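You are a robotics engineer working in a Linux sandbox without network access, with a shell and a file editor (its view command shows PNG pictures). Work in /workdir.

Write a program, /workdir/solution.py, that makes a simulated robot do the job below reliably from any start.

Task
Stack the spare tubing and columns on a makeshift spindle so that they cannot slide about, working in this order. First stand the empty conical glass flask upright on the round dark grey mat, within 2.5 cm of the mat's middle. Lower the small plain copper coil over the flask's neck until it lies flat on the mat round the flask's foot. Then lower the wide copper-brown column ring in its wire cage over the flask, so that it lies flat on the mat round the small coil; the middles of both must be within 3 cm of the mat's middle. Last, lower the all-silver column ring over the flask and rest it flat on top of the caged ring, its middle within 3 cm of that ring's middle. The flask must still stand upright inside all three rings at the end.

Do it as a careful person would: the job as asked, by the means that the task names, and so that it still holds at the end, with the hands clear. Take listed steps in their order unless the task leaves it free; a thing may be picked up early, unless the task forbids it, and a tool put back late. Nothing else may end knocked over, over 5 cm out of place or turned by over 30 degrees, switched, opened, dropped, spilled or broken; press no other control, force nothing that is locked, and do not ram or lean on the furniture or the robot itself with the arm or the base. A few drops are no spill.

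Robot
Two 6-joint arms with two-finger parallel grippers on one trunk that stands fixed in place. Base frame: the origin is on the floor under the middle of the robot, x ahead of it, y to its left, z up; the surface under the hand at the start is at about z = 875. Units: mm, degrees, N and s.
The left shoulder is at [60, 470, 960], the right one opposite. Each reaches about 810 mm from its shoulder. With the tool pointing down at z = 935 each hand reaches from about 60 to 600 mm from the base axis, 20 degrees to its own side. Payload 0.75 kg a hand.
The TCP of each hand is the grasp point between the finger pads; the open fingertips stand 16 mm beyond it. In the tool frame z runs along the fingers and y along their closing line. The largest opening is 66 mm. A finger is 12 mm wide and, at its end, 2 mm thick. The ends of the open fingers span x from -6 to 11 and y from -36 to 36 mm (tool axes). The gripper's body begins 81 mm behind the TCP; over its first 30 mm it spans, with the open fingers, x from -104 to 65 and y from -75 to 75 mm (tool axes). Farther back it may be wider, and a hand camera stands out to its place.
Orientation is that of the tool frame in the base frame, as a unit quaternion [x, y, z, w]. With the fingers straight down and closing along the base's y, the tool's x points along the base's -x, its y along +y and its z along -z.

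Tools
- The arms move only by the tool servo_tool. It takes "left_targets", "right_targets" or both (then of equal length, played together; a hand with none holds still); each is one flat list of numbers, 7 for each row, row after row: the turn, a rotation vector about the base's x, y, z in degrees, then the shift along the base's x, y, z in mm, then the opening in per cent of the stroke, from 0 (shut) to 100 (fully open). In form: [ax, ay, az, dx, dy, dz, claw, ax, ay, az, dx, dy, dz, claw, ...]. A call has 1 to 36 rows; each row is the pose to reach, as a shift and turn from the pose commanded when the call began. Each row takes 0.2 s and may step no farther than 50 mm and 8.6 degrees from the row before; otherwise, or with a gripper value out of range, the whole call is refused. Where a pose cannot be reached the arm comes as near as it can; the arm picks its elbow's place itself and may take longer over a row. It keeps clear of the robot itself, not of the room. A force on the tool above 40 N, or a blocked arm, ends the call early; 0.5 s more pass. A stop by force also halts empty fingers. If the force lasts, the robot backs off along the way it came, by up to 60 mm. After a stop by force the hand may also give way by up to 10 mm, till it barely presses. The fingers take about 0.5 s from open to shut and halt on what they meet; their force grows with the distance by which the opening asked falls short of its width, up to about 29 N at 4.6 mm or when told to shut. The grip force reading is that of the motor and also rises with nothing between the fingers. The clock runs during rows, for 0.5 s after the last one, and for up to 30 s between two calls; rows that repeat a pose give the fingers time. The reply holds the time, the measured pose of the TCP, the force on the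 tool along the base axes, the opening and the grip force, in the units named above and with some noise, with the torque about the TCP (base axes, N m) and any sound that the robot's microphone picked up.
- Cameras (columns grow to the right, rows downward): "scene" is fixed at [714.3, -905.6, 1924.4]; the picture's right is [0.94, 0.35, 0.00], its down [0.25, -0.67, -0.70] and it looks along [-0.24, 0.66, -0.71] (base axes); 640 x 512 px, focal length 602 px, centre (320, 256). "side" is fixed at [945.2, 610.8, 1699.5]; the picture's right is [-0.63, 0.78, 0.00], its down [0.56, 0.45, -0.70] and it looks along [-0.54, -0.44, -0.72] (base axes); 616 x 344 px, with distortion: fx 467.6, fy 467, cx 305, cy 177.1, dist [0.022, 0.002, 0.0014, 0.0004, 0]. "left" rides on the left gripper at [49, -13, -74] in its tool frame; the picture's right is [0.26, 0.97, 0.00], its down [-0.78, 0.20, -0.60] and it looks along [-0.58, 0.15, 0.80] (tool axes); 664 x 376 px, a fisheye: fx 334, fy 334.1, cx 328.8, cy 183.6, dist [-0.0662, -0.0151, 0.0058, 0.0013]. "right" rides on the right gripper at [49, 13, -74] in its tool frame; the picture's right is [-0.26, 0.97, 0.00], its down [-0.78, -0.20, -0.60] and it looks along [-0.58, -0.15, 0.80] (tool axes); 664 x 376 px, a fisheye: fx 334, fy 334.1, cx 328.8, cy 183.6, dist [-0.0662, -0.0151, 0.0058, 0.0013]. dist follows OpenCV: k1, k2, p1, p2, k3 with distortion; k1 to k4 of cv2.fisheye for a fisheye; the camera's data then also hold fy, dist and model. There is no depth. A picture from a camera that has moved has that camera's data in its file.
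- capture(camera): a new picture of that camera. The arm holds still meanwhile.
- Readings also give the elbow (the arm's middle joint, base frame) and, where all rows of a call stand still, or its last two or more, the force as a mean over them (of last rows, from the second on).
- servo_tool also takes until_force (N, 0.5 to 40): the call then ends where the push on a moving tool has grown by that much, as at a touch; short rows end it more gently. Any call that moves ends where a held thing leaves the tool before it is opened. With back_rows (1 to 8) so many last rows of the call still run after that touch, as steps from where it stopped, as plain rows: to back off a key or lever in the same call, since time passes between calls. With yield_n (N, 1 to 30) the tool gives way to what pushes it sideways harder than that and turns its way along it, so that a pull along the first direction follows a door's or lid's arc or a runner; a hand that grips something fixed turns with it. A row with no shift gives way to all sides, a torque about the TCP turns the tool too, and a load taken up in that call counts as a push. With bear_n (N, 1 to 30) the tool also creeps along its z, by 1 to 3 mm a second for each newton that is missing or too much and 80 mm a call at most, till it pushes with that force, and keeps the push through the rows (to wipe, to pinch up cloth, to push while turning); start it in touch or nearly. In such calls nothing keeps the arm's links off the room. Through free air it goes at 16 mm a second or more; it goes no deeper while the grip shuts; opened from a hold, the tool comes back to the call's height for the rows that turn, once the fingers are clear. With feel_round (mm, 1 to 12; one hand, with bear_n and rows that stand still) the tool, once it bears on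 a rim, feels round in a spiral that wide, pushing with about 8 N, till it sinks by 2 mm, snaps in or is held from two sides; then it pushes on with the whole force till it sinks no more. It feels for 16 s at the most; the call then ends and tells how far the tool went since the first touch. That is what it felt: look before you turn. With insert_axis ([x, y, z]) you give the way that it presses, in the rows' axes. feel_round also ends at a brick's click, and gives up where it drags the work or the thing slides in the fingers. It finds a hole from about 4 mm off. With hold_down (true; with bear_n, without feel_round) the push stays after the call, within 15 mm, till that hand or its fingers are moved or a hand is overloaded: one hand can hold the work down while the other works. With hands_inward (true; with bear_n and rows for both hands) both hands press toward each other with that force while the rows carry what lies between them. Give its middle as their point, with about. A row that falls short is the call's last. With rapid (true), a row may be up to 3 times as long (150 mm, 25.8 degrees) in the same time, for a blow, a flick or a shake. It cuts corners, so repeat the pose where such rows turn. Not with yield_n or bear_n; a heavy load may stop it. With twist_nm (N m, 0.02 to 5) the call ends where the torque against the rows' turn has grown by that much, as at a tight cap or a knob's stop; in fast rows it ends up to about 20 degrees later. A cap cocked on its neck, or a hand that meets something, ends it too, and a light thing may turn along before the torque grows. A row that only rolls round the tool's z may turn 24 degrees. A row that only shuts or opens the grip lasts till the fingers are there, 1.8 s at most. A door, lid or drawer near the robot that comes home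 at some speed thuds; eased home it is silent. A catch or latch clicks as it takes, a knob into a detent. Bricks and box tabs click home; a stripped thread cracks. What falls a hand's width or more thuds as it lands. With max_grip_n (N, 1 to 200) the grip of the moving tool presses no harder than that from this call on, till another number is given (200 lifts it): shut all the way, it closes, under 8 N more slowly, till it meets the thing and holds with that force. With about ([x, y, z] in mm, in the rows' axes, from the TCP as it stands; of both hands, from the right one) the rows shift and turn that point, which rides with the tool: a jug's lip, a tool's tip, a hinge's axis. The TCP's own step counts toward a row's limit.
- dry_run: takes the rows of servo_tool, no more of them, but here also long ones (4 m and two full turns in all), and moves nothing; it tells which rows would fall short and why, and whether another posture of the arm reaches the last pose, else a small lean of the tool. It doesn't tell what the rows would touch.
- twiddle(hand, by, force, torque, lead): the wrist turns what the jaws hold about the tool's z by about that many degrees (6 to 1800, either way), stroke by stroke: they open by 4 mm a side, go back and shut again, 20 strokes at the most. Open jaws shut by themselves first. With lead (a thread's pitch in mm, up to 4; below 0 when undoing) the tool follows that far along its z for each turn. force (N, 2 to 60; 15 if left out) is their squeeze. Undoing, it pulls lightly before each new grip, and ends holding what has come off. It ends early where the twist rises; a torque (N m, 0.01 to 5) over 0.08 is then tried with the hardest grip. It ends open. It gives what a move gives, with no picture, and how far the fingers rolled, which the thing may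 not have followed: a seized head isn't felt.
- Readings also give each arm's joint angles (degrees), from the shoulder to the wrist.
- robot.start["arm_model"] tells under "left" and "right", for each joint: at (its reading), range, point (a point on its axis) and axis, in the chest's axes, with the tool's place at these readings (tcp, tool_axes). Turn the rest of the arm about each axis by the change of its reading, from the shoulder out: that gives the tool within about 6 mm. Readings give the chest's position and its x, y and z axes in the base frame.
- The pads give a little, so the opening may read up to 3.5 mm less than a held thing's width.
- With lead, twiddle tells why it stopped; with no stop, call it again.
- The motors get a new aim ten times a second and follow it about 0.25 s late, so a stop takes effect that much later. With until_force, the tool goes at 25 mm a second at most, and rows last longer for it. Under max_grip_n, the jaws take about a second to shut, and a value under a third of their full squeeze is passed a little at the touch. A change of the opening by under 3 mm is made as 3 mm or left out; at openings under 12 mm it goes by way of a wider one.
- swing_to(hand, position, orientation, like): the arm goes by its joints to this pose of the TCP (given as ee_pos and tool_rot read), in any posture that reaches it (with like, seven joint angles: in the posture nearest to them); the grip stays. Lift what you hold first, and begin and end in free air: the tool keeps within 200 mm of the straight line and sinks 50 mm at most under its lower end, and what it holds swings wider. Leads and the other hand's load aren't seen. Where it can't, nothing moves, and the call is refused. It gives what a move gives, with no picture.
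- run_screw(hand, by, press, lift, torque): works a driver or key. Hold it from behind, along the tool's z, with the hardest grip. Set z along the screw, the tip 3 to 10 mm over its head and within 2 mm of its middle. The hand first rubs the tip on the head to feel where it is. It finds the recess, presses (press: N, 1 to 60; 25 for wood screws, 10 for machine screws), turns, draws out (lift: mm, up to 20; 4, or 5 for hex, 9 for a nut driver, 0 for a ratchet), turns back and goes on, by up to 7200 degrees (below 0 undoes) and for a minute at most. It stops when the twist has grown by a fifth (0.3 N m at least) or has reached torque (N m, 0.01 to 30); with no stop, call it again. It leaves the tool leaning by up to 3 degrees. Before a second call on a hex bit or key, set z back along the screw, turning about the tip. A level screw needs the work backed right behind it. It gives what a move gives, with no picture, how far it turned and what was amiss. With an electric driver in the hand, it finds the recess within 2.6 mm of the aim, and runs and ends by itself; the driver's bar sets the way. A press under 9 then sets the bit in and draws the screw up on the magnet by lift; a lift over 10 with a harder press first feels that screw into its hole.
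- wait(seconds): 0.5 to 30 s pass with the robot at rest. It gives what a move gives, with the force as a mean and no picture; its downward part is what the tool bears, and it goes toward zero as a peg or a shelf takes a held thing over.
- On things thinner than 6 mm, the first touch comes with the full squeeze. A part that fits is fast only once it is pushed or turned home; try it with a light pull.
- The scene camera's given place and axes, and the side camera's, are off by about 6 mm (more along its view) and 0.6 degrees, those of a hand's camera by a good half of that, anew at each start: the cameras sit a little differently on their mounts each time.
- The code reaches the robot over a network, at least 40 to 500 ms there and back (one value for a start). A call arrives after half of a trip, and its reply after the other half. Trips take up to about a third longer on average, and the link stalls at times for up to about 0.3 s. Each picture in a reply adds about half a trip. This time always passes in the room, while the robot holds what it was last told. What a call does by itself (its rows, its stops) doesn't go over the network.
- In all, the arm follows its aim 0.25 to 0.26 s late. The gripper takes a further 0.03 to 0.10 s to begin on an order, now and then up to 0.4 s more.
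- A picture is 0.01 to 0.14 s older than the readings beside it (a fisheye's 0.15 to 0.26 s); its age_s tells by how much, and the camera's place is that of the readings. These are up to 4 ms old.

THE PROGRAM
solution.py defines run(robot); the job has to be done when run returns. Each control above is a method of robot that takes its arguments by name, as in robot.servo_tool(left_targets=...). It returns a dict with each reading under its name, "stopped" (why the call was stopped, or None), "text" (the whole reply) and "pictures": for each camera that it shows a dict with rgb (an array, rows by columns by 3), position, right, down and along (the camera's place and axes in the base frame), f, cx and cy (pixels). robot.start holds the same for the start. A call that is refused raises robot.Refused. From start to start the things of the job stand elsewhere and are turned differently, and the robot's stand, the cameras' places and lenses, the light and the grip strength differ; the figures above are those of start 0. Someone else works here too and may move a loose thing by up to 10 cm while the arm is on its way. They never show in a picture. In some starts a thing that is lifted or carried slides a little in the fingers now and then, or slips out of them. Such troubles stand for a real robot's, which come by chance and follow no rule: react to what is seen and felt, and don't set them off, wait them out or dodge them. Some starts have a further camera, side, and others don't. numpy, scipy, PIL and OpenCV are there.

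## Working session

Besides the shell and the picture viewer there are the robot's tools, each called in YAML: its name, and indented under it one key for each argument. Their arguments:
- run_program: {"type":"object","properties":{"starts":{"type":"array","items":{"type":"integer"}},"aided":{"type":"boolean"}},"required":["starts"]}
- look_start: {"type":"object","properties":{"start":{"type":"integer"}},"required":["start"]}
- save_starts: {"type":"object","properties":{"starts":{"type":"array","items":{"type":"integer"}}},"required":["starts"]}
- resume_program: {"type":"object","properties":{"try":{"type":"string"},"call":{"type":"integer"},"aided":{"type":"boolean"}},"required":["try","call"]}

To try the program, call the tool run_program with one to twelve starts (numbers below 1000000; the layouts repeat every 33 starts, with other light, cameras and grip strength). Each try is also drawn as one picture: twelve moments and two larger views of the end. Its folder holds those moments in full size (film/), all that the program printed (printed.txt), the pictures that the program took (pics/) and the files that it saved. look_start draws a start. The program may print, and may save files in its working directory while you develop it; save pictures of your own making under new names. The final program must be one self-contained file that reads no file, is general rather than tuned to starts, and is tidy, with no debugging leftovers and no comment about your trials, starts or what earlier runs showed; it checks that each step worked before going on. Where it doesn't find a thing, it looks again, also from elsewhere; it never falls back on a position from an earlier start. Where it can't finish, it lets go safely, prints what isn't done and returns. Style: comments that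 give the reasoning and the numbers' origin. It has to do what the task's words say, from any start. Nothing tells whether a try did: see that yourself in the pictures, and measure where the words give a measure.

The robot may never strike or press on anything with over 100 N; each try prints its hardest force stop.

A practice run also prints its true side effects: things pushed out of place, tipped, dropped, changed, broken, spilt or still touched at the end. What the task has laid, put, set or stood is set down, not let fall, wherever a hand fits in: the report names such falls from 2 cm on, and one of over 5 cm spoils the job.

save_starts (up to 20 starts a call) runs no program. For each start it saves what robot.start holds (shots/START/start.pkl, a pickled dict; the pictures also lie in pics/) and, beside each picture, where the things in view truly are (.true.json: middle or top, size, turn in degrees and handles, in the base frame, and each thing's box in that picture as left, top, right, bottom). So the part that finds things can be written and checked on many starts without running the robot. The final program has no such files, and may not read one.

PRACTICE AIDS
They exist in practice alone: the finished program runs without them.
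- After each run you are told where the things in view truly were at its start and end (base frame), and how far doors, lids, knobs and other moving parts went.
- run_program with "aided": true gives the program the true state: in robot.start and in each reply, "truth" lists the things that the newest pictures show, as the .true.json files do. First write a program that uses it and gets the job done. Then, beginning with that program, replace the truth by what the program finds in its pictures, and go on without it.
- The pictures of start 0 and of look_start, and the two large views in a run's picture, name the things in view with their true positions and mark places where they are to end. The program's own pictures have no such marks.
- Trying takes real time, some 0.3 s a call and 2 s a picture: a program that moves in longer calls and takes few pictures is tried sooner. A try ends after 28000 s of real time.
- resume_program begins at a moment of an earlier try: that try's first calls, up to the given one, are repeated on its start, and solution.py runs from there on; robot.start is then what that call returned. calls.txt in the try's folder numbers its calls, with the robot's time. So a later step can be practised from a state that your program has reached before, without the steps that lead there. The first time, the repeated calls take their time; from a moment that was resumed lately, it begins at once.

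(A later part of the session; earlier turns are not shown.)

run_program:
  starts: [1,2,6,8,9,12]
  aided: true

```text
start 1: the program ran to its end; ended at 233 s after 134 calls; force stops 0; side effects: none; picture: runs/010_start1/film.png
truly, at the start (base frame, mm): conical flask middle [473.0, 232.0, 928.0], turned 56.0 degrees; mouse mat middle [390.0, 0.0, 876.0], turned -90.0 degrees; tubing coil middle [330.0, 180.0, 883.0], turned 74.0 degrees; capillary column middle [447.0, 455.0, 892.0], turned -90.0 degrees; packed column middle [399.0, -282.0, 892.0], turned -58.0 degrees; centrifuge tube middle [594.0, 362.0, 938.0], turned -90.0 degrees; crimp cap middle [580.0, -80.0, 958.0], turned -90.0 degrees; centrifuge tube middle [594.0, 258.0, 938.0], turned -90.0 degrees; autosampler vial middle [568.0, 25.0, 896.0], turned -90.0 degrees; crimp cap middle [580.0, -120.0, 958.0], turned -90.0 degrees; headspace vial middle [580.0, -80.0, 918.0], turned -90.0 degrees; autosampler vial middle [568.0, 91.0, 896.0], turned -90.0 degrees; crimp cap middle [580.0, -160.0, 958.0], turned -90.0 degrees; headspace vial middle [580.0, -120.0, 918.0], turned -90.0 degrees; centrifuge tube middle [646.0, 362.0, 938.0], turned -90.0 degrees; autosampler vial middle [568.0, 135.0, 896.0], turned -90.0 degrees
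truly, at the end (base frame, mm): conical flask middle [389.0, -1.0, 931.0], turned 4.0 degrees; mouse mat middle [390.0, -2.0, 876.0], turned -90.0 degrees; tubing coil middle [392.0, 5.0, 886.0], turned 29.0 degrees; capillary column middle [393.0, 1.0, 895.0], turned 170.0 degrees; packed column middle [395.0, 1.0, 929.0], turned -7.0 degrees; crimping ram middle [630.0, -360.0, 1028.0], slid to -0.0 (shut 0.0, open 45.0); centrifuge tube middle [594.0, 362.0, 938.0], turned -90.0 degrees; crimping press lever middle [633.0, -405.0, 1242.0], turned to -0.0 degrees (shut 0.0, open 65.0); vortex mixer speed dial middle [595.0, 558.0, 911.0], turned to 0.0 degrees (shut 0.0, open 240.0); sample reader scan key middle [593.0, -618.0, 898.0], slid to -0.0 (shut 0.0, open 2.0); marker pen middle [555.0, 660.0, 884.0], turned -86.0 degrees; centrifuge tube middle [646.0, 362.0, 938.0], turned -90.0 degrees; centrifuge tube middle [594.0, 258.0, 938.0], turned -90.0 degrees; bench cloth middle [377.0, -782.0, 876.0], its own corners [[266.0, -668.0, 876.0], [261.0, -885.0, 877.0], [481.0, -892.0, 876.0], [486.0, -674.0, 877.0]], 100% lying open; tube rack middle [620.0, 310.0, 905.0], turned -90.0 degrees; block heater power switch middle [574.0, 720.0, 919.0], turned to -0.0 degrees (shut 0.0, open 20.0)
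truly, parts that move: crimping ram slides from 0 (shut) to 45 (open) mm: -0 at the start, -0 to -0 on the way, -0 at the end; crimping press lever turns from 0 (shut) to 65 (open) degrees: -0 at the start, -0 to -0 on the way, -0 at the end; sample reader scan key slides from 0 (shut) to 2 (open) mm: -0 at the start, -0 to -0 on the way, -0 at the end; vortex mixer speed dial turns from 0 (shut) to 240 (open) degrees: 0 at the start, 0 to 0 on the way, 0 at the end; sample prep upper drawer slides from 0 (shut) to 360 (open) mm: 0 at the start, 0 to 0 on the way, 0 at the end; vortex mixer cup slides from 0 (shut) to 3 (open) mm: -0 at the start, -0 to -0 on the way, -0 at the end; block heater power switch turns from 0 (shut) to 20 (open) degrees: -0 at the start, -0 to -0 on the way, -0 at the end; sample prep lower drawer slides from 0 (shut) to 360 (open) mm: 0 at the start, 0 to 0 on the way, 0 at the end
the left arm was stopped: stopped in row 3 (left hand): the held thing left the tool; the commanded pose is now the measured one
the right arm was stopped: stopped in row 8 (right hand): the held thing left the tool; the commanded pose is now the measured one

start 2: the program ran to its end; ended at 34 s after 9 calls; force stops 0; side effects: none; picture: runs/010_start2/film.png
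truly, at the start (base frame, mm): conical flask middle [514.0, 233.0, 928.0], turned 11.0 degrees; mouse mat middle [377.0, -18.0, 876.0], turned -173.0 degrees; tubing coil middle [317.0, 204.0, 883.0], turned -77.0 degrees; capillary column middle [361.0, 485.0, 892.0], turned 5.0 degrees; packed column middle [363.0, -304.0, 892.0], turned 121.0 degrees; centrifuge tube middle [594.0, 362.0, 938.0], turned -90.0 degrees; crimp cap middle [580.0, -80.0, 958.0], turned -90.0 degrees; centrifuge tube middle [594.0, 258.0, 938.0], turned -90.0 degrees; autosampler vial middle [568.0, 25.0, 896.0], turned -90.0 degrees; crimp cap middle [580.0, -120.0, 958.0], turned -90.0 degrees; headspace vial middle [580.0, -80.0, 918.0], turned -90.0 degrees; autosampler vial middle [568.0, 91.0, 896.0], turned -90.0 degrees; crimp cap middle [580.0, -160.0, 958.0], turned -90.0 degrees; headspace vial middle [580.0, -120.0, 918.0], turned -90.0 degrees; centrifuge tube middle [646.0, 362.0, 938.0], turned -90.0 degrees; autosampler vial middle [568.0, 135.0, 896.0], turned -90.0 degrees
truly, at the end (base frame, mm): conical flask middle [472.0, 322.0, 928.0], turned 8.0 degrees; mouse mat middle [377.0, -18.0, 876.0], turned -173.0 degrees; tubing coil middle [317.0, 204.0, 883.0], turned -77.0 degrees; capillary column middle [361.0, 485.0, 892.0], turned 5.0 degrees; packed column middle [363.0, -304.0, 892.0], turned 121.0 degrees; autosampler vial middle [612.0, 91.0, 896.0], turned -90.0 degrees; autosampler vial middle [612.0, 135.0, 896.0], turned -90.0 degrees; autosampler vial middle [568.0, 91.0, 896.0], turned -90.0 degrees; autosampler vial middle [612.0, 25.0, 896.0], turned -90.0 degrees; vial rack middle [590.0, 80.0, 885.0], turned -90.0 degrees; autosampler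 vial middle [568.0, 135.0, 896.0], turned -90.0 degrees; small beaker middle [750.0, 50.0, 905.0], turned -90.0 degrees; autosampler vial middle [568.0, 25.0, 896.0], turned -90.0 degrees; centrifuge tube middle [646.0, 258.0, 938.0], turned -90.0 degrees; centrifuge tube middle [594.0, 258.0, 938.0], turned -90.0 degrees; crimp cap middle [580.0, -80.0, 958.0], turned -90.0 degrees
truly, parts that move: crimping ram slides from 0 (shut) to 45 (open) mm: -0 at the start, -0 to -0 on the way, -0 at the end; crimping press lever turns from 0 (shut) to 65 (open) degrees: -0 at the start, -0 to -0 on the way, -0 at the end; vortex mixer speed dial turns from 0 (shut) to 240 (open) degrees: 0 at the start, 0 to 0 on the way, 0 at the end; sample prep upper drawer slides from 0 (shut) to 360 (open) mm: 0 at the start, 0 to 0 on the way, 0 at the end; block heater power switch turns from 0 (shut) to 20 (open) degrees: -0 at the start, -0 to -0 on the way, -0 at the end
the left hand does not reach that far with the flask
the left hand does not reach that far with the flask
the left hand does not reach that far with the flask
the left hand does not reach that far with the flask

start 6: the program ran to its end; ended at 197 s after 125 calls; force stops 0; side effects: none; picture: runs/010_start6/film.png
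truly, at the start (base frame, mm): conical flask middle [478.0, 221.0, 928.0], turned 111.0 degrees; mouse mat middle [404.0, -15.0, 876.0], turned -80.0 degrees; tubing coil middle [346.0, 197.0, 883.0], turned 48.0 degrees; capillary column middle [419.0, 396.0, 892.0], turned 21.0 degrees; packed column middle [367.0, -404.0, 892.0], turned -4.0 degrees; centrifuge tube middle [594.0, 312.0, 938.0], turned -90.0 degrees; centrifuge tube middle [594.0, 208.0, 938.0], turned -90.0 degrees; autosampler vial middle [568.0, -25.0, 896.0], turned -90.0 degrees; crimp cap middle [580.0, -130.0, 958.0], turned -90.0 degrees; autosampler vial middle [568.0, 41.0, 896.0], turned -90.0 degrees; autosampler vial middle [568.0, 85.0, 896.0], turned -90.0 degrees; crimp cap middle [580.0, -170.0, 958.0], turned -90.0 degrees; headspace vial middle [580.0, -130.0, 918.0], turned -90.0 degrees; vial rack middle [590.0, 30.0, 885.0], turned -90.0 degrees; headspace vial middle [580.0, -170.0, 918.0], turned -90.0 degrees; tube rack middle [620.0, 260.0, 905.0], turned -90.0 degrees
truly, at the end (base frame, mm): conical flask middle [404.0, -14.0, 931.0], turned 73.0 degrees; mouse mat middle [404.0, -15.0, 876.0], turned -80.0 degrees; tubing coil middle [406.0, -3.0, 886.0], turned -2.0 degrees; capillary column middle [408.0, -5.0, 895.0], turned -89.0 degrees; packed column middle [410.0, -3.0, 929.0], turned 104.0 degrees; crimping ram middle [630.0, -410.0, 1028.0], slid to -0.0 (shut 0.0, open 45.0); crimping press lever middle [633.0, -455.0, 1242.0], turned to -0.0 degrees (shut 0.0, open 65.0); vortex mixer speed dial middle [595.0, 508.0, 911.0], turned to 0.0 degrees (shut 0.0, open 240.0); marker pen middle [555.0, 610.0, 884.0], turned -86.0 degrees; centrifuge tube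 middle [594.0, 312.0, 938.0], turned -90.0 degrees; crimp cap middle [580.0, -210.0, 958.0], turned -90.0 degrees; sample reader scan key middle [593.0, -668.0, 898.0], slid to -0.0 (shut 0.0, open 2.0); block heater heat dial middle [564.0, 718.0, 917.0], turned to 0.0 degrees (shut 0.0, open 270.0); centrifuge tube middle [646.0, 312.0, 938.0], turned -90.0 degrees; vortex mixer cup middle [700.0, 480.0, 973.0], slid to -0.0 (shut 0.0, open 3.0); headspace vial middle [580.0, -210.0, 918.0], turned -90.0 degrees
truly, parts that move: crimping ram slides from 0 (shut) to 45 (open) mm: -0 at the start, -0 to -0 on the way, -0 at the end; crimping press lever turns from 0 (shut) to 65 (open) degrees: -0 at the start, -0 to -0 on the way, -0 at the end; sample prep upper drawer slides from 0 (shut) to 360 (open) mm: 0 at the start, 0 to 0 on the way, 0 at the end; vortex mixer cup slides from 0 (shut) to 3 (open) mm: -0 at the start, -0 to -0 on the way, -0 at the end; vortex mixer speed dial turns from 0 (shut) to 240 (open) degrees: 0 at the start, 0 to 0 on the way, 0 at the end; block heater power switch turns from 0 (shut) to 20 (open) degrees: -0 at the start, -0 to -0 on the way, -0 at the end; sample prep lower drawer slides from 0 (shut) to 360 (open) mm: 0 at the start, 0 to 0 on the way, 0 at the end; sample reader scan key slides from 0 (shut) to 2 (open) mm: -0 at the start, -0 to -0 on the way, -0 at the end
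the left arm was stopped: stopped in row 6 (left hand): the held thing left the tool; the commanded pose is now the measured one

start 8: the program ran to its end; ended at 212 s after 129 calls; force stops 0; side effects: tubing coil was dropped, not set down; tubing coil was let fall 11 cm into its place; picture: runs/010_start8/film.png
truly, at the start (base frame, mm): conical flask middle [558.0, 200.0, 928.0], turned 151.0 degrees; mouse mat middle [413.0, -63.0, 876.0], turned 0.0 degrees; tubing coil middle [421.0, 111.0, 883.0], turned -96.0 degrees; capillary column middle [447.0, 421.0, 892.0], turned -160.0 degrees; packed column middle [508.0, -397.0, 892.0], turned -29.0 degrees; centrifuge tube middle [644.0, 312.0, 938.0], turned -90.0 degrees; centrifuge tube middle [644.0, 208.0, 938.0], turned -90.0 degrees; centrifuge tube middle [696.0, 312.0, 938.0], turned -90.0 degrees; tube rack middle [670.0, 260.0, 905.0], turned -90.0 degrees; vortex mixer speed dial middle [645.0, 508.0, 911.0], turned to 0.0 degrees (shut 0.0, open 240.0); centrifuge tube middle [696.0, 208.0, 938.0], turned -90.0 degrees; crimp cap middle [630.0, -130.0, 958.0], turned -90.0 degrees; autosampler vial middle [618.0, 85.0, 896.0], turned -90.0 degrees; crimp cap middle [630.0, -170.0, 958.0], turned -90.0 degrees; autosampler vial middle [618.0, -25.0, 896.0], turned -90.0 degrees; sample prep upper drawer middle [490.0, 460.0, 734.0], slid to 0.0 (shut 0.0, open 360.0)
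truly, at the end (base frame, mm): conical flask middle [399.0, -40.0, 931.0], turned 116.0 degrees; mouse mat middle [416.0, -53.0, 876.0], turned 0.0 degrees; tubing coil middle [402.0, -43.0, 886.0], turned -54.0 degrees; capillary column middle [403.0, -47.0, 895.0], turned 101.0 degrees; packed column middle [407.0, -39.0, 929.0], turned 42.0 degrees; crimping ram middle [680.0, -410.0, 1028.0], slid to -0.0 (shut 0.0, open 45.0); crimping press lever middle [683.0, -455.0, 1242.0], turned to -0.0 degrees (shut 0.0, open 65.0); vortex mixer speed dial middle [645.0, 508.0, 911.0], turned to 0.0 degrees (shut 0.0, open 240.0); marker pen middle [605.0, 610.0, 884.0], turned -86.0 degrees; centrifuge tube middle [644.0, 312.0, 938.0], turned -90.0 degrees; crimp cap middle [630.0, -210.0, 958.0], turned -90.0 degrees; sample reader scan key middle [643.0, -668.0, 898.0], slid to -0.0 (shut 0.0, open 2.0); block heater heat dial middle [614.0, 718.0, 917.0], turned to 0.0 degrees (shut 0.0, open 270.0); vial upper drawer middle [490.0, -315.0, 734.0], slid to 0.0 (shut 0.0, open 360.0); bench cloth middle [427.0, -832.0, 876.0], its own corners [[316.0, -718.0, 876.0], [311.0, -935.0, 877.0], [531.0, -942.0, 876.0], [536.0, -724.0, 877.0]], 100% lying open; centrifuge tube middle [696.0, 312.0, 938.0], turned -90.0 degrees
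truly, parts that move: vortex mixer speed dial turns from 0 (shut) to 240 (open) degrees: 0 at the start, 0 to 0 on the way, 0 at the end; sample prep upper drawer slides from 0 (shut) to 360 (open) mm: 0 at the start, 0 to 0 on the way, 0 at the end; crimping ram slides from 0 (shut) to 45 (open) mm: -0 at the start, -0 to -0 on the way, -0 at the end; crimping press lever turns from 0 (shut) to 65 (open) degrees: -0 at the start, -0 to -0 on the way, -0 at the end; vortex mixer cup slides from 0 (shut) to 3 (open) mm: -0 at the start, -0 to -0 on the way, -0 at the end; block heater power switch turns from 0 (shut) to 20 (open) degrees: -0 at the start, -0 to -0 on the way, -0 at the end; block heater heat dial turns from 0 (shut) to 270 (open) degrees: 0 at the start, 0 to 0 on the way, 0 at the end; sample reader scan key slides from 0 (shut) to 2 (open) mm: -0 at the start, -0 to -0 on the way, -0 at the end
the left arm was stopped: stopped in row 9 (left hand): the held thing left the tool; the commanded pose is now the measured one

start 9: the program ran to its end; ended at 189 s after 107 calls; force stops 1, the hardest at 40 N; side effects: none; picture: runs/010_start9/film.png
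truly, at the start (base frame, mm): conical flask middle [496.0, 194.0, 928.0], turned 126.0 degrees; mouse mat middle [350.0, -75.0, 876.0], turned 176.0 degrees; tubing coil middle [369.0, 173.0, 883.0], turned -21.0 degrees; capillary column middle [380.0, 368.0, 892.0], turned -166.0 degrees; packed column middle [455.0, -449.0, 892.0], turned 21.0 degrees; autosampler vial middle [568.0, -75.0, 896.0], turned -90.0 degrees; autosampler vial middle [568.0, -9.0, 896.0], turned -90.0 degrees; crimp cap middle [580.0, -180.0, 958.0], turned -90.0 degrees; autosampler vial middle [568.0, 35.0, 896.0], turned -90.0 degrees; centrifuge tube middle [594.0, 158.0, 938.0], turned -90.0 degrees; centrifuge tube middle [594.0, 262.0, 938.0], turned -90.0 degrees; headspace vial middle [580.0, -180.0, 918.0], turned -90.0 degrees; crimp cap middle [580.0, -220.0, 958.0], turned -90.0 degrees; vial rack middle [590.0, -20.0, 885.0], turned -90.0 degrees; headspace vial middle [580.0, -220.0, 918.0], turned -90.0 degrees; autosampler vial middle [612.0, -75.0, 896.0], turned -90.0 degrees
truly, at the end (base frame, mm): conical flask middle [351.0, -79.0, 931.0], turned 65.0 degrees; mouse mat middle [350.0, -75.0, 876.0], turned 176.0 degrees; tubing coil middle [355.0, -74.0, 886.0], turned -82.0 degrees; capillary column middle [357.0, -81.0, 895.0], turned 92.0 degrees; packed column middle [358.0, -80.0, 929.0], turned 76.0 degrees; crimping ram middle [630.0, -460.0, 1028.0], slid to -0.0 (shut 0.0, open 45.0); crimping press lever middle [633.0, -505.0, 1242.0], turned to -0.0 degrees (shut 0.0, open 65.0); marker pen middle [555.0, 560.0, 884.0], turned -86.0 degrees; vortex mixer speed dial middle [595.0, 458.0, 911.0], turned to 0.0 degrees (shut 0.0, open 240.0);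 block heater power switch middle [574.0, 620.0, 919.0], turned to -0.0 degrees (shut 0.0, open 20.0); crimp cap middle [580.0, -260.0, 958.0], turned -90.0 degrees; block heater heat dial middle [564.0, 668.0, 917.0], turned to 0.0 degrees (shut 0.0, open 270.0); headspace vial middle [580.0, -260.0, 918.0], turned -90.0 degrees; centrifuge tube middle [594.0, 262.0, 938.0], turned -90.0 degrees; crimp cap middle [580.0, -220.0, 958.0], turned -90.0 degrees; vial upper drawer middle [440.0, -365.0, 734.0], slid to 0.0 (shut 0.0, open 360.0)
truly, parts that move: crimping ram slides from 0 (shut) to 45 (open) mm: -0 at the start, -0 to -0 on the way, -0 at the end; crimping press lever turns from 0 (shut) to 65 (open) degrees: -0 at the start, -0 to -0 on the way, -0 at the end; vortex mixer speed dial turns from 0 (shut) to 240 (open) degrees: 0 at the start, 0 to 0 on the way, 0 at the end; block heater power switch turns from 0 (shut) to 20 (open) degrees: -0 at the start, -0 to -0 on the way, -0 at the end; block heater heat dial turns from 0 (shut) to 270 (open) degrees: 0 at the start, 0 to 0 on the way, 0 at the end; sample prep upper drawer slides from 0 (shut) to 360 (open) mm: 0 at the start, 0 to 0 on the way, 0 at the end; sample prep lower drawer slides from 0 (shut) to 360 (open) mm: 0 at the start, 0 to 0 on the way, 0 at the end; vial upper drawer slides from 0 (shut) to 360 (open) mm: 0 at the start, 0 to 0 on the way, 0 at the end
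the left arm was stopped: stopped in row 1 (left hand): the force on the tool passed its limit at 40 N (the readings are from after the stop); the commanded pose is now the measured one

start 12: the program ran to its end; ended at 200 s after 127 calls; force stops 0; side effects: none; picture: runs/010_start12/film.png
truly, at the start (base frame, mm): conical flask middle [557.0, 267.0, 928.0], turned -14.0 degrees; mouse mat middle [428.0, -6.0, 876.0], turned -85.0 degrees; tubing coil middle [415.0, 201.0, 883.0], turned 161.0 degrees; capillary column middle [415.0, 475.0, 892.0], turned -179.0 degrees; packed column middle [434.0, -329.0, 892.0], turned 94.0 degrees; crimp cap middle [630.0, -80.0, 958.0], turned -90.0 degrees; crimp cap middle [630.0, -120.0, 958.0], turned -90.0 degrees; autosampler vial middle [618.0, 25.0, 896.0], turned -90.0 degrees; headspace vial middle [630.0, -80.0, 918.0], turned -90.0 degrees; crimp cap middle [630.0, -160.0, 958.0], turned -90.0 degrees; headspace vial middle [630.0, -120.0, 918.0], turned -90.0 degrees; autosampler vial middle [618.0, 91.0, 896.0], turned -90.0 degrees; centrifuge tube middle [644.0, 258.0, 938.0], turned -90.0 degrees; centrifuge tube middle [644.0, 362.0, 938.0], turned -90.0 degrees; headspace vial middle [630.0, -160.0, 918.0], turned -90.0 degrees; autosampler vial middle [618.0, 135.0, 896.0], turned -90.0 degrees
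truly, at the end (base frame, mm): conical flask middle [429.0, -8.0, 931.0], turned -59.0 degrees; mouse mat middle [428.0, -7.0, 876.0], turned -85.0 degrees; tubing coil middle [428.0, 1.0, 886.0], turned 145.0 degrees; capillary column middle [428.0, -3.0, 895.0], turned 61.0 degrees; packed column middle [429.0, -5.0, 929.0], turned 165.0 degrees; centrifuge tube middle [644.0, 362.0, 938.0], turned -90.0 degrees; crimping ram middle [680.0, -360.0, 1028.0], slid to -0.0 (shut 0.0, open 45.0); crimping press lever middle [683.0, -405.0, 1242.0], turned to -0.0 degrees (shut 0.0, open 65.0); vortex mixer speed dial middle [645.0, 558.0, 911.0], turned to 0.0 degrees (shut 0.0, open 240.0); bench cloth middle [427.0, -782.0, 876.0], its own corners [[316.0, -668.0, 876.0], [311.0, -885.0, 877.0], [531.0, -892.0, 876.0], [536.0, -674.0, 877.0]], 100% lying open; marker pen middle [605.0, 660.0, 884.0], turned -86.0 degrees; sample reader scan key middle [643.0, -618.0, 898.0], slid to -0.0 (shut 0.0, open 2.0); centrifuge tube middle [644.0, 258.0, 938.0], turned -90.0 degrees; centrifuge tube middle [696.0, 362.0, 938.0], turned -90.0 degrees; tube rack middle [670.0, 310.0, 905.0], turned -90.0 degrees
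truly, parts that move: crimping ram slides from 0 (shut) to 45 (open) mm: -0 at the start, -0 to -0 on the way, -0 at the end; crimping press lever turns from 0 (shut) to 65 (open) degrees: -0 at the start, -0 to -0 on the way, -0 at the end; vortex mixer speed dial turns from 0 (shut) to 240 (open) degrees: 0 at the start, 0 to 0 on the way, 0 at the end; sample prep upper drawer slides from 0 (shut) to 360 (open) mm: 0 at the start, 0 to 0 on the way, 0 at the end; block heater power switch turns from 0 (shut) to 20 (open) degrees: -0 at the start, -0 to -0 on the way, -0 at the end; sample reader scan key slides from 0 (shut) to 2 (open) mm: -0 at the start, -0 to -0 on the way, -0 at the end; sample prep lower drawer slides from 0 (shut) to 360 (open) mm: 0 at the start, 0 to 0 on the way, 0 at the end; vial upper drawer slides from 0 (shut) to 360 (open) mm: 0 at the start, 0 to 0 on the way, 0 at the end
the right arm was stopped: stopped in row 5 (right hand): the held thing left the tool; the commanded pose is now the measured one
```

```bash
cd /workdir; python dev/rs.py 010
```

```text
== 010_start1 ['#134', '233s']
   !! stack/travel/rise/move the left arm was stopped: stopped in row 3 (left hand): the held thing left the tool; the commanded pose is now the measured one
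   !! stack/travel the right arm was stopped: stopped in row 8 (right hand): the held thing left the tool; the commanded pose is now the measured one
   end: flask 1 coil 7 cage 4 silver 2 z [931, 886, 895, 929] tilt [0, 0, 0, 0]
   low: 79:stack/aim:coil 0.43/0.24; 82:stack:flask 0.00/0.00; 93:inspect:mat 0.29/0.87; 133:inspect:cage 0.29/0.93; 133:inspect:silver 0.23/0.83
== 010_start2 ['#8', '34s']
   ** moved flask [514.0, 233.0, 928.0] -> [472.0, 322.0, 928.0] tilt 0 at call 5
   !! pick/azimuth the left hand does not reach that far with the flask
   !! pick/azimuth the left hand does not reach that far with the flask
   !! pick/azimuth the left hand does not reach that far with the flask
   !! pick/azimuth the left hand does not reach that far with the flask
   end: flask 353 coil 230 cage 503 silver 789 z [928, 883, 892, 892] tilt [0, 0, 0, 0]
   low: 6:pick/sight:flask 0.03/1.00; 6:pick/sight:flask 0.28/0.90; 6:pick/sight:flask 0.08/0.59; 9:pick/sight:flask 0.05/1.00; 9:pick/sight:flask 0.18/1.00
== 010_start6 ['#125', '197s']
   ** moved flask [478.0, 221.0, 928.0] -> [473.0, 160.0, 928.0] tilt 0 at call 5
   ** moved flask [473.0, 160.0, 928.0] -> [472.0, 148.0, 928.0] tilt 0 at call 6
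   ** moved flask [472.0, 148.0, 928.0] -> [471.0, 132.0, 928.0] tilt 0 at call 7
   !! stack/travel the left arm was stopped: stopped in row 6 (left hand): the held thing left the tool; the commanded pose is now the measured one
   end: flask 1 coil 12 cage 11 silver 3 z [931, 886, 895, 929] tilt [0, 0, 0, 0]
   low: 6:pick/sight:flask 0.17/0.93; 6:pick/sight:flask 0.12/0.59; 85:stack/aim:coil 0.47/0.24; 88:stack:flask 0.03/0.03; 115:stack:flask 0.17/0.37; 124:inspect:mat 0.23/0.77; 124:inspect:silver 0.22/0.82
== 010_start8 ['#129', '212s']
   ** moved flask [412.0, -64.0, 931.0] -> [411.0, -56.0, 931.0] tilt 0 at call 41
   !! stack/travel the left arm was stopped: stopped in row 9 (left hand): the held thing left the tool; the commanded pose is now the measured one
   ** moved flask [416.0, -48.0, 931.0] -> [398.0, -41.0, 931.0] tilt 0 at call 53
   ** moved mat [413.0, -63.0, 876.0] -> [416.0, -54.0, 876.0] tilt 0 at call 53
   end: flask 21 coil 17 cage 14 silver 9 z [931, 886, 895, 929] tilt [0, 0, 0, 0]
   low: 58:stack:flask 0.45/0.22; 58:stack:flask 0.45/0.22; 58:stack:flask 0.21/0.19; 58:stack:flask 0.39/0.16; 63:stack:flask 0.17/0.10; 91:stack:flask 0.10/0.04; 102:inspect:mat 0.29/0.77; 118:stack:flask 0.11/0.22; 128:inspect:mat 0.23/0.72; 128:inspect:silver 0.18/0.75
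== 010_start9 ['#107', '188s']
   !! pick/grip the left arm was stopped: stopped in row 1 (left hand): the force on the tool passed its limit at 40 N (the readings are from after the stop); the commanded pose is now the measured one
   end: flask 4 coil 5 cage 9 silver 1 z [931, 886, 895, 929] tilt [0, 0, 0, 0]
   low: 44:stack:flask 0.33/0.16; 68:stack:flask 0.09/0.04; 95:stack:flask 0.42/0.19; 106:inspect:mat 0.20/0.82; 106:inspect:silver 0.29/0.83
== 010_start12 ['#127', '200s']
   !! stack/travel the right arm was stopped: stopped in row 5 (right hand): the held thing left the tool; the commanded pose is now the measured one
   end: flask 1 coil 8 cage 4 silver 2 z [931, 886, 895, 929] tilt [0, 0, 0, 0]
   low: 46:stack:flask 0.46/0.21; 74:stack:flask 0.49/0.21; 83:inspect:mat 0.28/0.79; 116:stack:flask 0.49/0.22; 126:inspect:mat 0.22/0.83; 126:inspect:cage 0.27/0.93
```

```bash
cd /workdir; ls; ls dev; wc -l dev/sol.py; sed -n 1,420p dev/sol.py
```

```text
dev
pics
runs
shots
solution.py
start0
__pycache__
arm2.py
base.py
c1.png
c2.png
c3.png
c4.png
crops.py
f_cage.png
f_coil.png
f_flask.png
f_silver.png
fit1.pkl
fric.py
grip.py
lg.sh
m1.png
m2.png
mont.py
o1.txt
o2.txt
plan1.py
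reach.py
replay.py
rs.py
sol.py
summ.py
t1.py
t10.py
t11.py
t12.py
t13.py
t2.py
t3.py
t4.py
t5.py
t6.py
t7.py
t8.py
t9.py
v2.py
vis.py
wrap.py
965 dev/sol.py
"""Stand the flask on the mat, then lower the coil, the caged ring and the silver ring over it.

Seeing: each thing is a few circles of known size.  Their outline is drawn into a picture and
moved until it lies on the picture's edges, which gives the thing's place and tilt from one view.
The fixed cameras tell roughly where things are; everything that has to be exact is measured with
the hand's camera, the held thing and its goal in the same picture, so that the errors of the
arm's readings cancel.

Units are mm and degrees, in the base frame.  A thing's place is the middle of its underside.
"""
from dataclasses import dataclass

import cv2
import numpy as np
from scipy.spatial.transform import Rotation

UP = np.array([0.0, 0.0, 1.0])
BENCH = 875.0
BENCH_AREA = np.array([[200.0, -700.0], [680.0, 700.0]])  # all that the hands can reach of it
TRAVEL = BENCH + 160  # TCP height at which the whole hand clears the flask and the racks


@dataclass(frozen=True)
class Kind:
    label: str
    radius: float
    height: float
    wall: float = 0  # radius at which the fingers pinch it (0: across its axis)
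    width: float = 0  # what the opening reads when they do
    grip_height: float = 0  # height of the pinched spot above the underside
    grip_depth: float = 0  # how far beyond the TCP that spot lies between the pads
    lean: float = 0  # the hand leans back by this much, about its closing line
    opening: float = 0  # opening on the way in


# The gripper's body begins 97 mm above the fingertips and the flask is 106 mm tall, so an upright
# hand could not take a ring down to the mat.  Leaning by 35 degrees moves the body past the neck,
# points the hand's camera straight down and adds reach.  All are taken deep, so that a slide does
# not lose them: the fingertips' lowest corner ends 5 to 9 mm above a ring's underside.
KINDS = {
    "mat": Kind("mat", 110, 3),
    "flask": Kind("flask", 31, 106, 0, 25, 89, 2, 45, 58),
    "coil": Kind("copper coil", 55, 16, 51, 6, 14.5, 10, 35, 38),
    "cage": Kind("caged ring", 87, 34, 76, 14.5, 23, 4, 35, 44),
    "silver": Kind("silver ring", 85, 34, 79.5, 8, 22, 4, 35, 38),
}
ORDER = ("flask", "coil", "cage", "silver")
RESTS_AT = {"flask": 3, "coil": 3, "cage": 3, "silver": 37}  # in the stack, above the bench


class Setback(Exception):
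    """A step did not work, but may when it is tried again."""


# ---------------------------------------------------------------------------------- geometry

def unit(v):
    return v / np.linalg.norm(v, axis=-1, keepdims=True)


def turn(vector):
    """Rotation matrix of a rotation vector in degrees."""
    return Rotation.from_rotvec(vector, degrees=True).as_matrix()


def turn_vector(matrix):
    return Rotation.from_matrix(matrix).as_rotvec(degrees=True)


def about_z(angle):
    c, s = np.cos(np.radians(angle)), np.sin(np.radians(angle))
    return np.array([[c, -s, 0], [s, c, 0], [0, 0, 1]])


def about_y(angle):
    c, s = np.cos(np.radians(angle)), np.sin(np.radians(angle))
    return np.array([[c, 0, s], [0, 1, 0], [-s, 0, c]])


def between(a, b):
    """The shortest turn, as a rotation vector, that takes direction a to direction b."""
    axis = np.cross(a, b)
    size = np.linalg.norm(axis)
    return axis / (size + 1e-12) * np.degrees(np.arctan2(size, a @ b))


def apart(a, b):
    """Distance as seen from above."""
    return np.linalg.norm((a - b)[..., :2], axis=-1)


def at_height(place, z):
    return np.array([place[0], place[1], z])


@dataclass
class Pose:
    place: np.ndarray
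    axes: np.ndarray
    match: float = 0.0  # how well the visible part of the outline lies on edges, 0 to about 0.6
    seen: float = 0.0  # share of the outline that is in view

    @property
    def tilt(self):
        return np.linalg.norm(between(self.axes[:, 2], UP))

    @property
    def evidence(self):
        return self.match * self.seen

    def moved(self, place, axes):
        """This pose, given in the frame (place, axes), in that frame's parent."""
        return Pose(place + axes @ self.place, axes @ self.axes, self.match, self.seen)

    def within(self, place, axes):
        return Pose((self.place - place) @ axes, axes.T @ self.axes, self.match, self.seen)


# ------------------------------------------------------------------------------------ seeing

# For each kind of edge: the channel it shows in, the contrast (grey levels) under which it fades
# out, the smoothing along it (pixels), and the number of directions told apart in steps of 22.5
# degrees (16 where it matters which side is the brighter one).
CUES = {
    "wire": ("white", 8, 1.5, 8),
    "copper": ("copper", 8, 2.0, 16),
    "bright": ("white", 12, 2.0, 16),
    "step": ("grey", 2, 3.5, 8),
}
PIXELS_PER_MM = 1.4  # near edges are sought in a shrunk picture, where a wire is about 3 px wide


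class View:
    """A picture with its camera, and maps of where edges of each kind and direction lie."""

    def __init__(self, picture):
        self.origin = np.array(picture["position"], float)
        axes = np.array([picture["right"], picture["down"], picture["along"]], float).T
        self.axes = Rotation.from_matrix(axes).as_matrix()
        self.focal = np.float32([picture["f"], picture.get("fy", picture["f"])])
        self.middle = np.float32([picture["cx"], picture["cy"]])
        self.dist = picture.get("dist")
        self.fisheye = picture.get("model") == "fisheye"
        rgb = np.float32(picture["rgb"])
        self.rows, self.cols = rgb.shape[:2]

        # Bench, robot and floor are grey, so the dull pixels tell the colour cast.
        sample = rgb[::4, ::4].reshape(-1, 3)
        high, low = sample.max(1), sample.min(1)
        dull = sample[(low > 20) & (high < 130) & (high < 1.6 * low)]
        if len(dull) > 100:
            rgb = rgb / np.median(dull / dull.mean(1, keepdims=True), 0)
        red, green, blue = np.moveaxis(rgb, 2, 0)
        # Seen from straight above, a lamp can bleach copper to white, so there white counts too.
        self.channels = {"grey": (red + green + blue) / 3,
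                         "white": (green + 2 * blue) / 3,  # steel and glass are bright, copper dark
                         "copper": np.maximum(red - blue * (0.5 if self.fisheye else 1), 0)}

        self.visible = np.zeros((self.rows, self.cols), np.float32)
        self.visible[3:-3, 3:-3] = 1
        if self.fisheye:  # black beyond its image circle
            v, u = np.mgrid[:self.rows, :self.cols]
            self.visible[np.hypot(u - self.middle[0], v - self.middle[1]) > 0.985 * self.focal[0]] = 0
        self.maps = {}

    def project(self, points):
        x, y, z = np.moveaxis(np.float32((points - self.origin) @ self.axes), -1, 0)
        if self.fisheye:
            k1, k2, k3, k4 = map(float, self.dist)
            r = np.hypot(x, y) + 1e-6
            angle = np.arctan2(r, z)
            a2 = np.minimum(angle * angle, 2)
            scale = angle * (1 + a2 * (k1 + a2 * (k2 + a2 * (k3 + a2 * k4)))) / r
            x, y = x * scale, y * scale
        else:
            x, y = x / np.maximum(z, 1), y / np.maximum(z, 1)
            if self.dist is not None:
                k1, k2, p1, p2, k3 = map(float, self.dist)
                r2 = np.minimum(x * x + y * y, 2)
                scale = 1 + r2 * (k1 + r2 * (k2 + r2 * k3))
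                x, y = (x * scale + 2 * p1 * x * y + p2 * (r2 + 2 * x * x),
                        y * scale + 2 * p2 * x * y + p1 * (r2 + 2 * y * y))
        return np.stack([x, y], -1) * self.focal + self.middle

    def rotate(self, rotation, pivot):
        self.origin = pivot + rotation @ (self.origin - pivot)
        self.axes = rotation @ self.axes

    def hide(self, corners):
        """Ignore what a convex body with these corners covers."""
        share = np.linspace(0, 1, 6)[:, None, None, None]  # straight edges bend in a fisheye
        points = corners[:, None] * share + corners[None] * (1 - share)
        cv2.fillConvexPoly(self.visible, cv2.convexHull(np.int32(self.project(points.reshape(-1, 3)))), 0)
        self.maps = {}

    def edges(self, cue, level, blur):
        """One map for each direction, in the picture shrunk by sqrt(2) ** level.

        With blur None, an edge reads near 1 whatever its contrast.  Otherwise that map is blurred
        and its local mean taken off, so that mere clutter scores nothing.
        """
        key = (cue, level, blur)
        if key not in self.maps:
            size = tuple(round(n / 2 ** (level / 2)) for n in (self.cols, self.rows))
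            visible = np.float32(cv2.resize(self.visible, size, interpolation=cv2.INTER_AREA) > 0.99)
            visible[:2] = visible[-2:] = 0
            if blur is None:
                image = cv2.resize(self.channels[CUES[cue][0]], size, interpolation=cv2.INTER_AREA)
                maps = [edge_map(image, cue, 22.5 * way) for way in range(CUES[cue][3])]
            else:
                window = (2 * int(3 * blur + 6) + 1,) * 2
                maps = [((cv2.GaussianBlur(m, (0, 0), blur) if blur else m) - cv2.blur(m, window))
                        * float(np.hypot(1, 0.6 * blur)) for m in self.edges(cue, level, None)]
            self.maps[key] = np.array(maps) * visible
        return self.maps[key]


def edge_map(image, cue, direction):
    _, floor, along, _ = CUES[cue]
    c, s = np.cos(np.radians(direction)), np.sin(np.radians(direction))
    v, u = np.mgrid[-5:6, -5:6]

    def stroke(offset):
        kernel = np.exp(-0.5 * (((u * c + v * s - offset) / 0.65) ** 2 + ((v * c - u * s) / along) ** 2))
        return np.float32(kernel / kernel.sum())

    if cue == "wire":  # brighter than both of its sides
        line = cv2.filter2D(image, -1, stroke(0)[1:-1, 1:-1])
        sides = [cv2.warpAffine(line, np.array([[1, 0, d * c], [0, 1, d * s]]), line.shape[::-1],
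                                borderMode=cv2.BORDER_REPLICATE) for d in (-2, 2)]
        strength = line - np.maximum(*sides)
    else:
        strength = cv2.filter2D(image, -1, stroke(1) - stroke(-1))
    strength = np.abs(strength) if cue == "step" else np.maximum(strength, 0)
    return strength / (cv2.dilate(strength, np.ones((5, 5), np.uint8)) + floor)


def hoop(radius, z, count=53, radius_y=None):
    """Points and tangents of a level circle or ellipse."""
    angle = (np.arange(count) + 0.5) * 2 * np.pi / count
    a, b, c, s = radius, radius_y or radius, np.cos(angle), np.sin(angle)
    return np.stack([a * c, b * s, z + 0 * c], 1), unit(np.stack([-a * s, b * c, 0 * c], 1))


def band_edges(cue, radii, heights, tube, eye, weights, count=53):
    """Outer and inner silhouette of a wound band whose corner turns have these radii and heights."""
    corners = np.array([hoop(r, z, count)[0] for r in radii for z in heights])
    tangents = hoop(1, 0, count)[1]
    parts = []
    for side, weight in zip((1, -1), weights):
        outward = unit(np.cross(corners.mean(0) - eye, tangents)) * side
        farthest = np.argmax(np.sum(corners * outward, 2), 0)
        parts.append((cue, corners[farthest, np.arange(count)] + tube * outward, tangents * side, weight))
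    return parts


def outline(name, eye):
    """What shows of a thing from this eye (in the thing's frame): (cue, points, tangents, weight).

    The sizes are the things' own, measured in pictures from known distances.
    """
    def facing(points, tangents):  # +1 where the eye looks square at a wall's outside, -1 its inside
        return np.sum(unit(eye - points) * np.cross(tangents, UP), 1)

    if name == "mat":  # slightly oval
        return [("step", *hoop(100.7, 2, 120, 109.7), 1)]
    if name == "flask":  # of the glass only the foot's rim and the lip stand out
        return [("wire", *hoop(28.9, 1.3, 40), 1), ("wire", *hoop(12.75, 103.6, 28), 1)]
    if name == "coil":
        return band_edges("copper", (49.65, 52.95), (1.6, 13.4), 1.6, eye, (1, 0.6))
    if name == "cage":  # two wire hoops on top, two below where the winding does not hide them
        parts = band_edges("copper", (74, 82.5), (4, 30), 0, eye, (0.5, 0.5), 31)
        for radius, side in ((71.4, -1), (85, 1)):
            points, tangents = hoop(radius, 1.2)
            shows = side * facing(points, tangents) > 0.15
            parts += [("wire", *hoop(radius, 33.3), 1), ("wire", points[shows], tangents[shows], 0.6)]
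        return parts
    heights = 5 + 6.15 * np.arange(4)  # the silver ring's turns, told apart only from near and aside
    parts = band_edges("bright", (79.7,), heights, 1.4, eye, (1, 1))
    for z in heights:
        points, tangents = hoop(79.7, z)
        shows = np.abs(facing(points, tangents)) > np.maximum(0.5, np.linalg.norm(eye - points, axis=1) / 500)
        parts.append(("wire", points[shows], tangents[shows], 0.5))
    return parts


class Probes:
    """A thing's outline as sample points in one view, good for poses near the given one."""

    def __init__(self, view, name, place, axes):
        self.view, self.groups = view, []
        points, weights, normals = [], [], []
        for cue, part, tangents, weight in outline(name, (view.origin - place) @ axes):
            world, along = place + part @ axes.T, tangents @ axes.T
            normal = unit(view.project(world + along) - view.project(world - along))[:, ::-1] * [1, -1]
            way = np.round(np.arctan2(normal[:, 1], normal[:, 0]) * 8 / np.pi).astype(int) % CUES[cue][3]
            scale = view.focal[0] / np.linalg.norm(world - view.origin, axis=1) / PIXELS_PER_MM
            levels = np.clip(np.round(2 * np.log2(scale)), 0, 4).astype(int)
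            self.groups += [(cue, level, len(weights) + np.flatnonzero(levels == level), way[levels == level])
                            for level in set(levels.tolist())]
            points.append(part)
            normals.append(normal * 2 ** (levels[:, None] / 2))
            weights += [weight] * len(part)
        self.points, self.normals = np.vstack(points), np.float32(np.vstack(normals))
        self.weights = np.float32(weights) / np.float32(sum(weights))

    def pixels(self, places, axes):
        return self.view.project(places[..., None, :] + self.points @ np.swapaxes(axes, -1, -2))

    def read(self, pixels, blur):
        values = np.empty(pixels.shape[:2], np.float32)
        for cue, level, index, way in self.groups:
            maps = self.view.edges(cue, level, blur)
            _, rows, cols = maps.shape
            u = (pixels[:, index, 0] + 0.5) * (cols / self.view.cols) - 0.5
            v = np.clip((pixels[:, index, 1] + 0.5) * (rows / self.view.rows) - 0.5, 0, rows - 1)
            values[:, index] = cv2.remap(maps.reshape(-1, cols), u, v + np.float32(way * rows), cv2.INTER_LINEAR)
        return values

    def score(self, places, axes, blur):
        return self.read(self.pixels(places, axes), blur) @ self.weights

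    def seen(self, place, axes):
        visible = cv2.remap(self.view.visible, self.pixels(place, axes)[None], None, cv2.INTER_NEAREST)
        return float(visible[0] @ self.weights)


def doubt(lever, tip, swing=0.0, shift=1.0, slide=0.0, spin=0.0):
    """How far a guessed pose may be off, as a matrix from six unit normals to shift and turn.

    The thing may tip and swing (degrees) about a pivot from which it lies at `lever`, shift any
    way, slide level (mm) and spin about its own axis.  All are standard deviations.
    """
    causes = np.zeros((6, 9))
    causes[:3, :3] = np.cross(np.diag(np.radians([tip, tip, swing])), lever).T
    causes[3:5, :2] = np.eye(2) * tip
    causes[:3, 3:6] = np.diag([np.hypot(shift, slide)] * 2 + [shift])
    causes[3:, 6:] = np.diag([0.05, 0.05, spin + 0.05])
    return np.linalg.cholesky(causes @ causes.T)


def fit(view, name, guess, spread, tries=1500):
    """The pose near the guess at which the outline lies best on the picture's edges."""
    def poses(z):
        x = z @ spread.T
        return guess.place + x[:, :3], turn(x[:, 3:] * [1, 1, 0]) @ guess.axes @ turn(x[:, 3:] * [0, 0, 1])

    # Parallel wires make many near misses, so many starts are drawn and the best followed together.
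    z = np.random.default_rng(0).normal(0, 1.2, (tries, 6))
    z[0] = 0
    probes = Probes(view, name, guess.place, guess.axes)
    z = z[[0, *np.argsort(-probes.score(*poses(z), 3))[:max(6, tries // 40)]]]
    for reaches, keep in (((4, 3, 3, 2, 2, 2, 1.5, 1.5, 1.5, 1, 1, 1), 6),
                          ((2, 1.5, 1.5, 1, 1, 1, 1, 1, 0.75, 0.75, 0.75), 1)):
        places, axes = poses(z[0] + 0.1 * np.eye(7, 6, -1))
        probes = Probes(view, name, places[0], axes[0])
        pixels = probes.pixels(places, axes)
        slopes = np.sum((pixels[1:] - pixels[0]) * probes.normals, 2) / np.sum(probes.normals ** 2, 1) / 0.1
        for reach in reaches:
            # Each probe is pulled across its edge to what lies within reach; least squares does the rest.
            steps = np.linspace(-2 * reach, 2 * reach, int(4 * reach) + 1, dtype=np.float32)
            pixels = probes.pixels(*poses(z)) + steps[:, None, None, None] * probes.normals
            pull = probes.read(pixels.reshape(-1, *pixels.shape[2:]), None).reshape(pixels.shape[:3]) ** 3
            pull *= np.exp(-0.5 * (steps / reach) ** 2)[:, None, None]
            total = pull.sum(0)
            offset = np.tensordot(steps, pull, 1) / (total + 1e-6)
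            weight = total / (total + 0.15) * probes.weights * 600 / reach ** 2
            stiffness = (slopes * weight[:, None]) @ slopes.T + np.eye(6)
            z = z + 1.6 * np.linalg.solve(stiffness, ((weight * offset) @ slopes.T - z)[..., None])[..., 0]
        z = z[np.argsort(0.0005 * np.sum(z * z, 1) - probes.score(*poses(z), 0))[:keep]]
    places, axes = poses(z)
    probes = Probes(view, name, places[0], axes[0])
    seen = probes.seen(places[0], axes[0])
    return Pose(places[0], axes[0], float(probes.score(places, axes, 0)[0]) / max(seen, 0.2), seen)


def search(view, name, area, z, count):
    """The likeliest places of a thing that lies flat at height z within an area, best first."""
    distance = np.linalg.norm(at_height(area.mean(0), z) - view.origin)
    step = max(3.0, 1.6 * distance / view.focal[0])  # under two pixels
    blur = 2 if view.fisheye else 0.8  # a hand's camera is aimed less exactly; blur drowns faint edges
    n = max(8, int(0.12 * distance / step))  # the outline hardly changes over a tile this wide
    offsets = (np.arange(n) - (n - 1) / 2) * step
    tile = np.array([(x, y, 0) for x in offsets for y in offsets])
    places, spins, scores = [], [], []
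    for x in np.arange(area[0, 0], area[1, 0], n * step) + n * step / 2:
        for y in np.arange(area[0, 1], area[1, 1], n * step) + n * step / 2:
            for spin in range(0, 180, 30) if name == "mat" else (0,):
                middle, axes = np.array([x, y, z]), about_z(spin)
                places.append(middle + tile)
                spins += [spin] * len(tile)
                scores.append(Probes(view, name, middle, axes).score(middle + tile, axes, blur))
    places, scores = np.vstack(places), np.concatenate(scores)
    best = []
    for _ in range(count):
        i = np.argmax(scores)
        best.append(Pose(places[i], about_z(spins[i])))
        scores[apart(places, places[i]) < 20] = -1
    return best


# -------------------------------------------------------------------------------------- arms

UPPER_ARM, FOREARM, WRIST = 305.8, 300.0, 199.7  # link lengths, from the arm model
SHOULDER_OFFSET = 11.2  # the upper arm's slant at a shoulder reading of 0
FRICTION = np.array([0.1, 0.85, 0.35, 0.1, 0.1, 0.1])  # each joint stops this far short of its aim
FINGERS_DOWN = np.diag([-1.0, 1.0, -1.0])
STROKE = 66.0
FULL_STRETCH = 598  # shoulder to wrist, of 606 mm
TOUCH = 9.5  # N upward on the hand; on a free way down, friction alone shows as up to 8.5

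# Corners of one finger in tool axes, y counted from its pad, as the hand's camera shows it.
FINGER = np.array([(x, y, z) for z, xs, ys in ((17, (-4, 10), (-1, 3)), (-25, (-22, 20), (2, 24)),
                                               (-45, (-32, 31), (4, 31)), (-58, (-32, 31), (5, 31)),
                                               (-75, (-24, 24), (6, 31))) for x in xs for y in ys], float)
# What sticks out of the open hand: fingertips, finger roots, the rail's ends and the two cameras.
HAND = np.array([(x, side * y, z) for side in (1, -1) for x, y, z in (
    (0, 26, 16), (-30, 55, -45), (30, 55, -45), (-20, 83, -81), (20, 83, -81),
    (-104, 25, -81), (-60, 25, -81), (65, 30, -74))], float)
```

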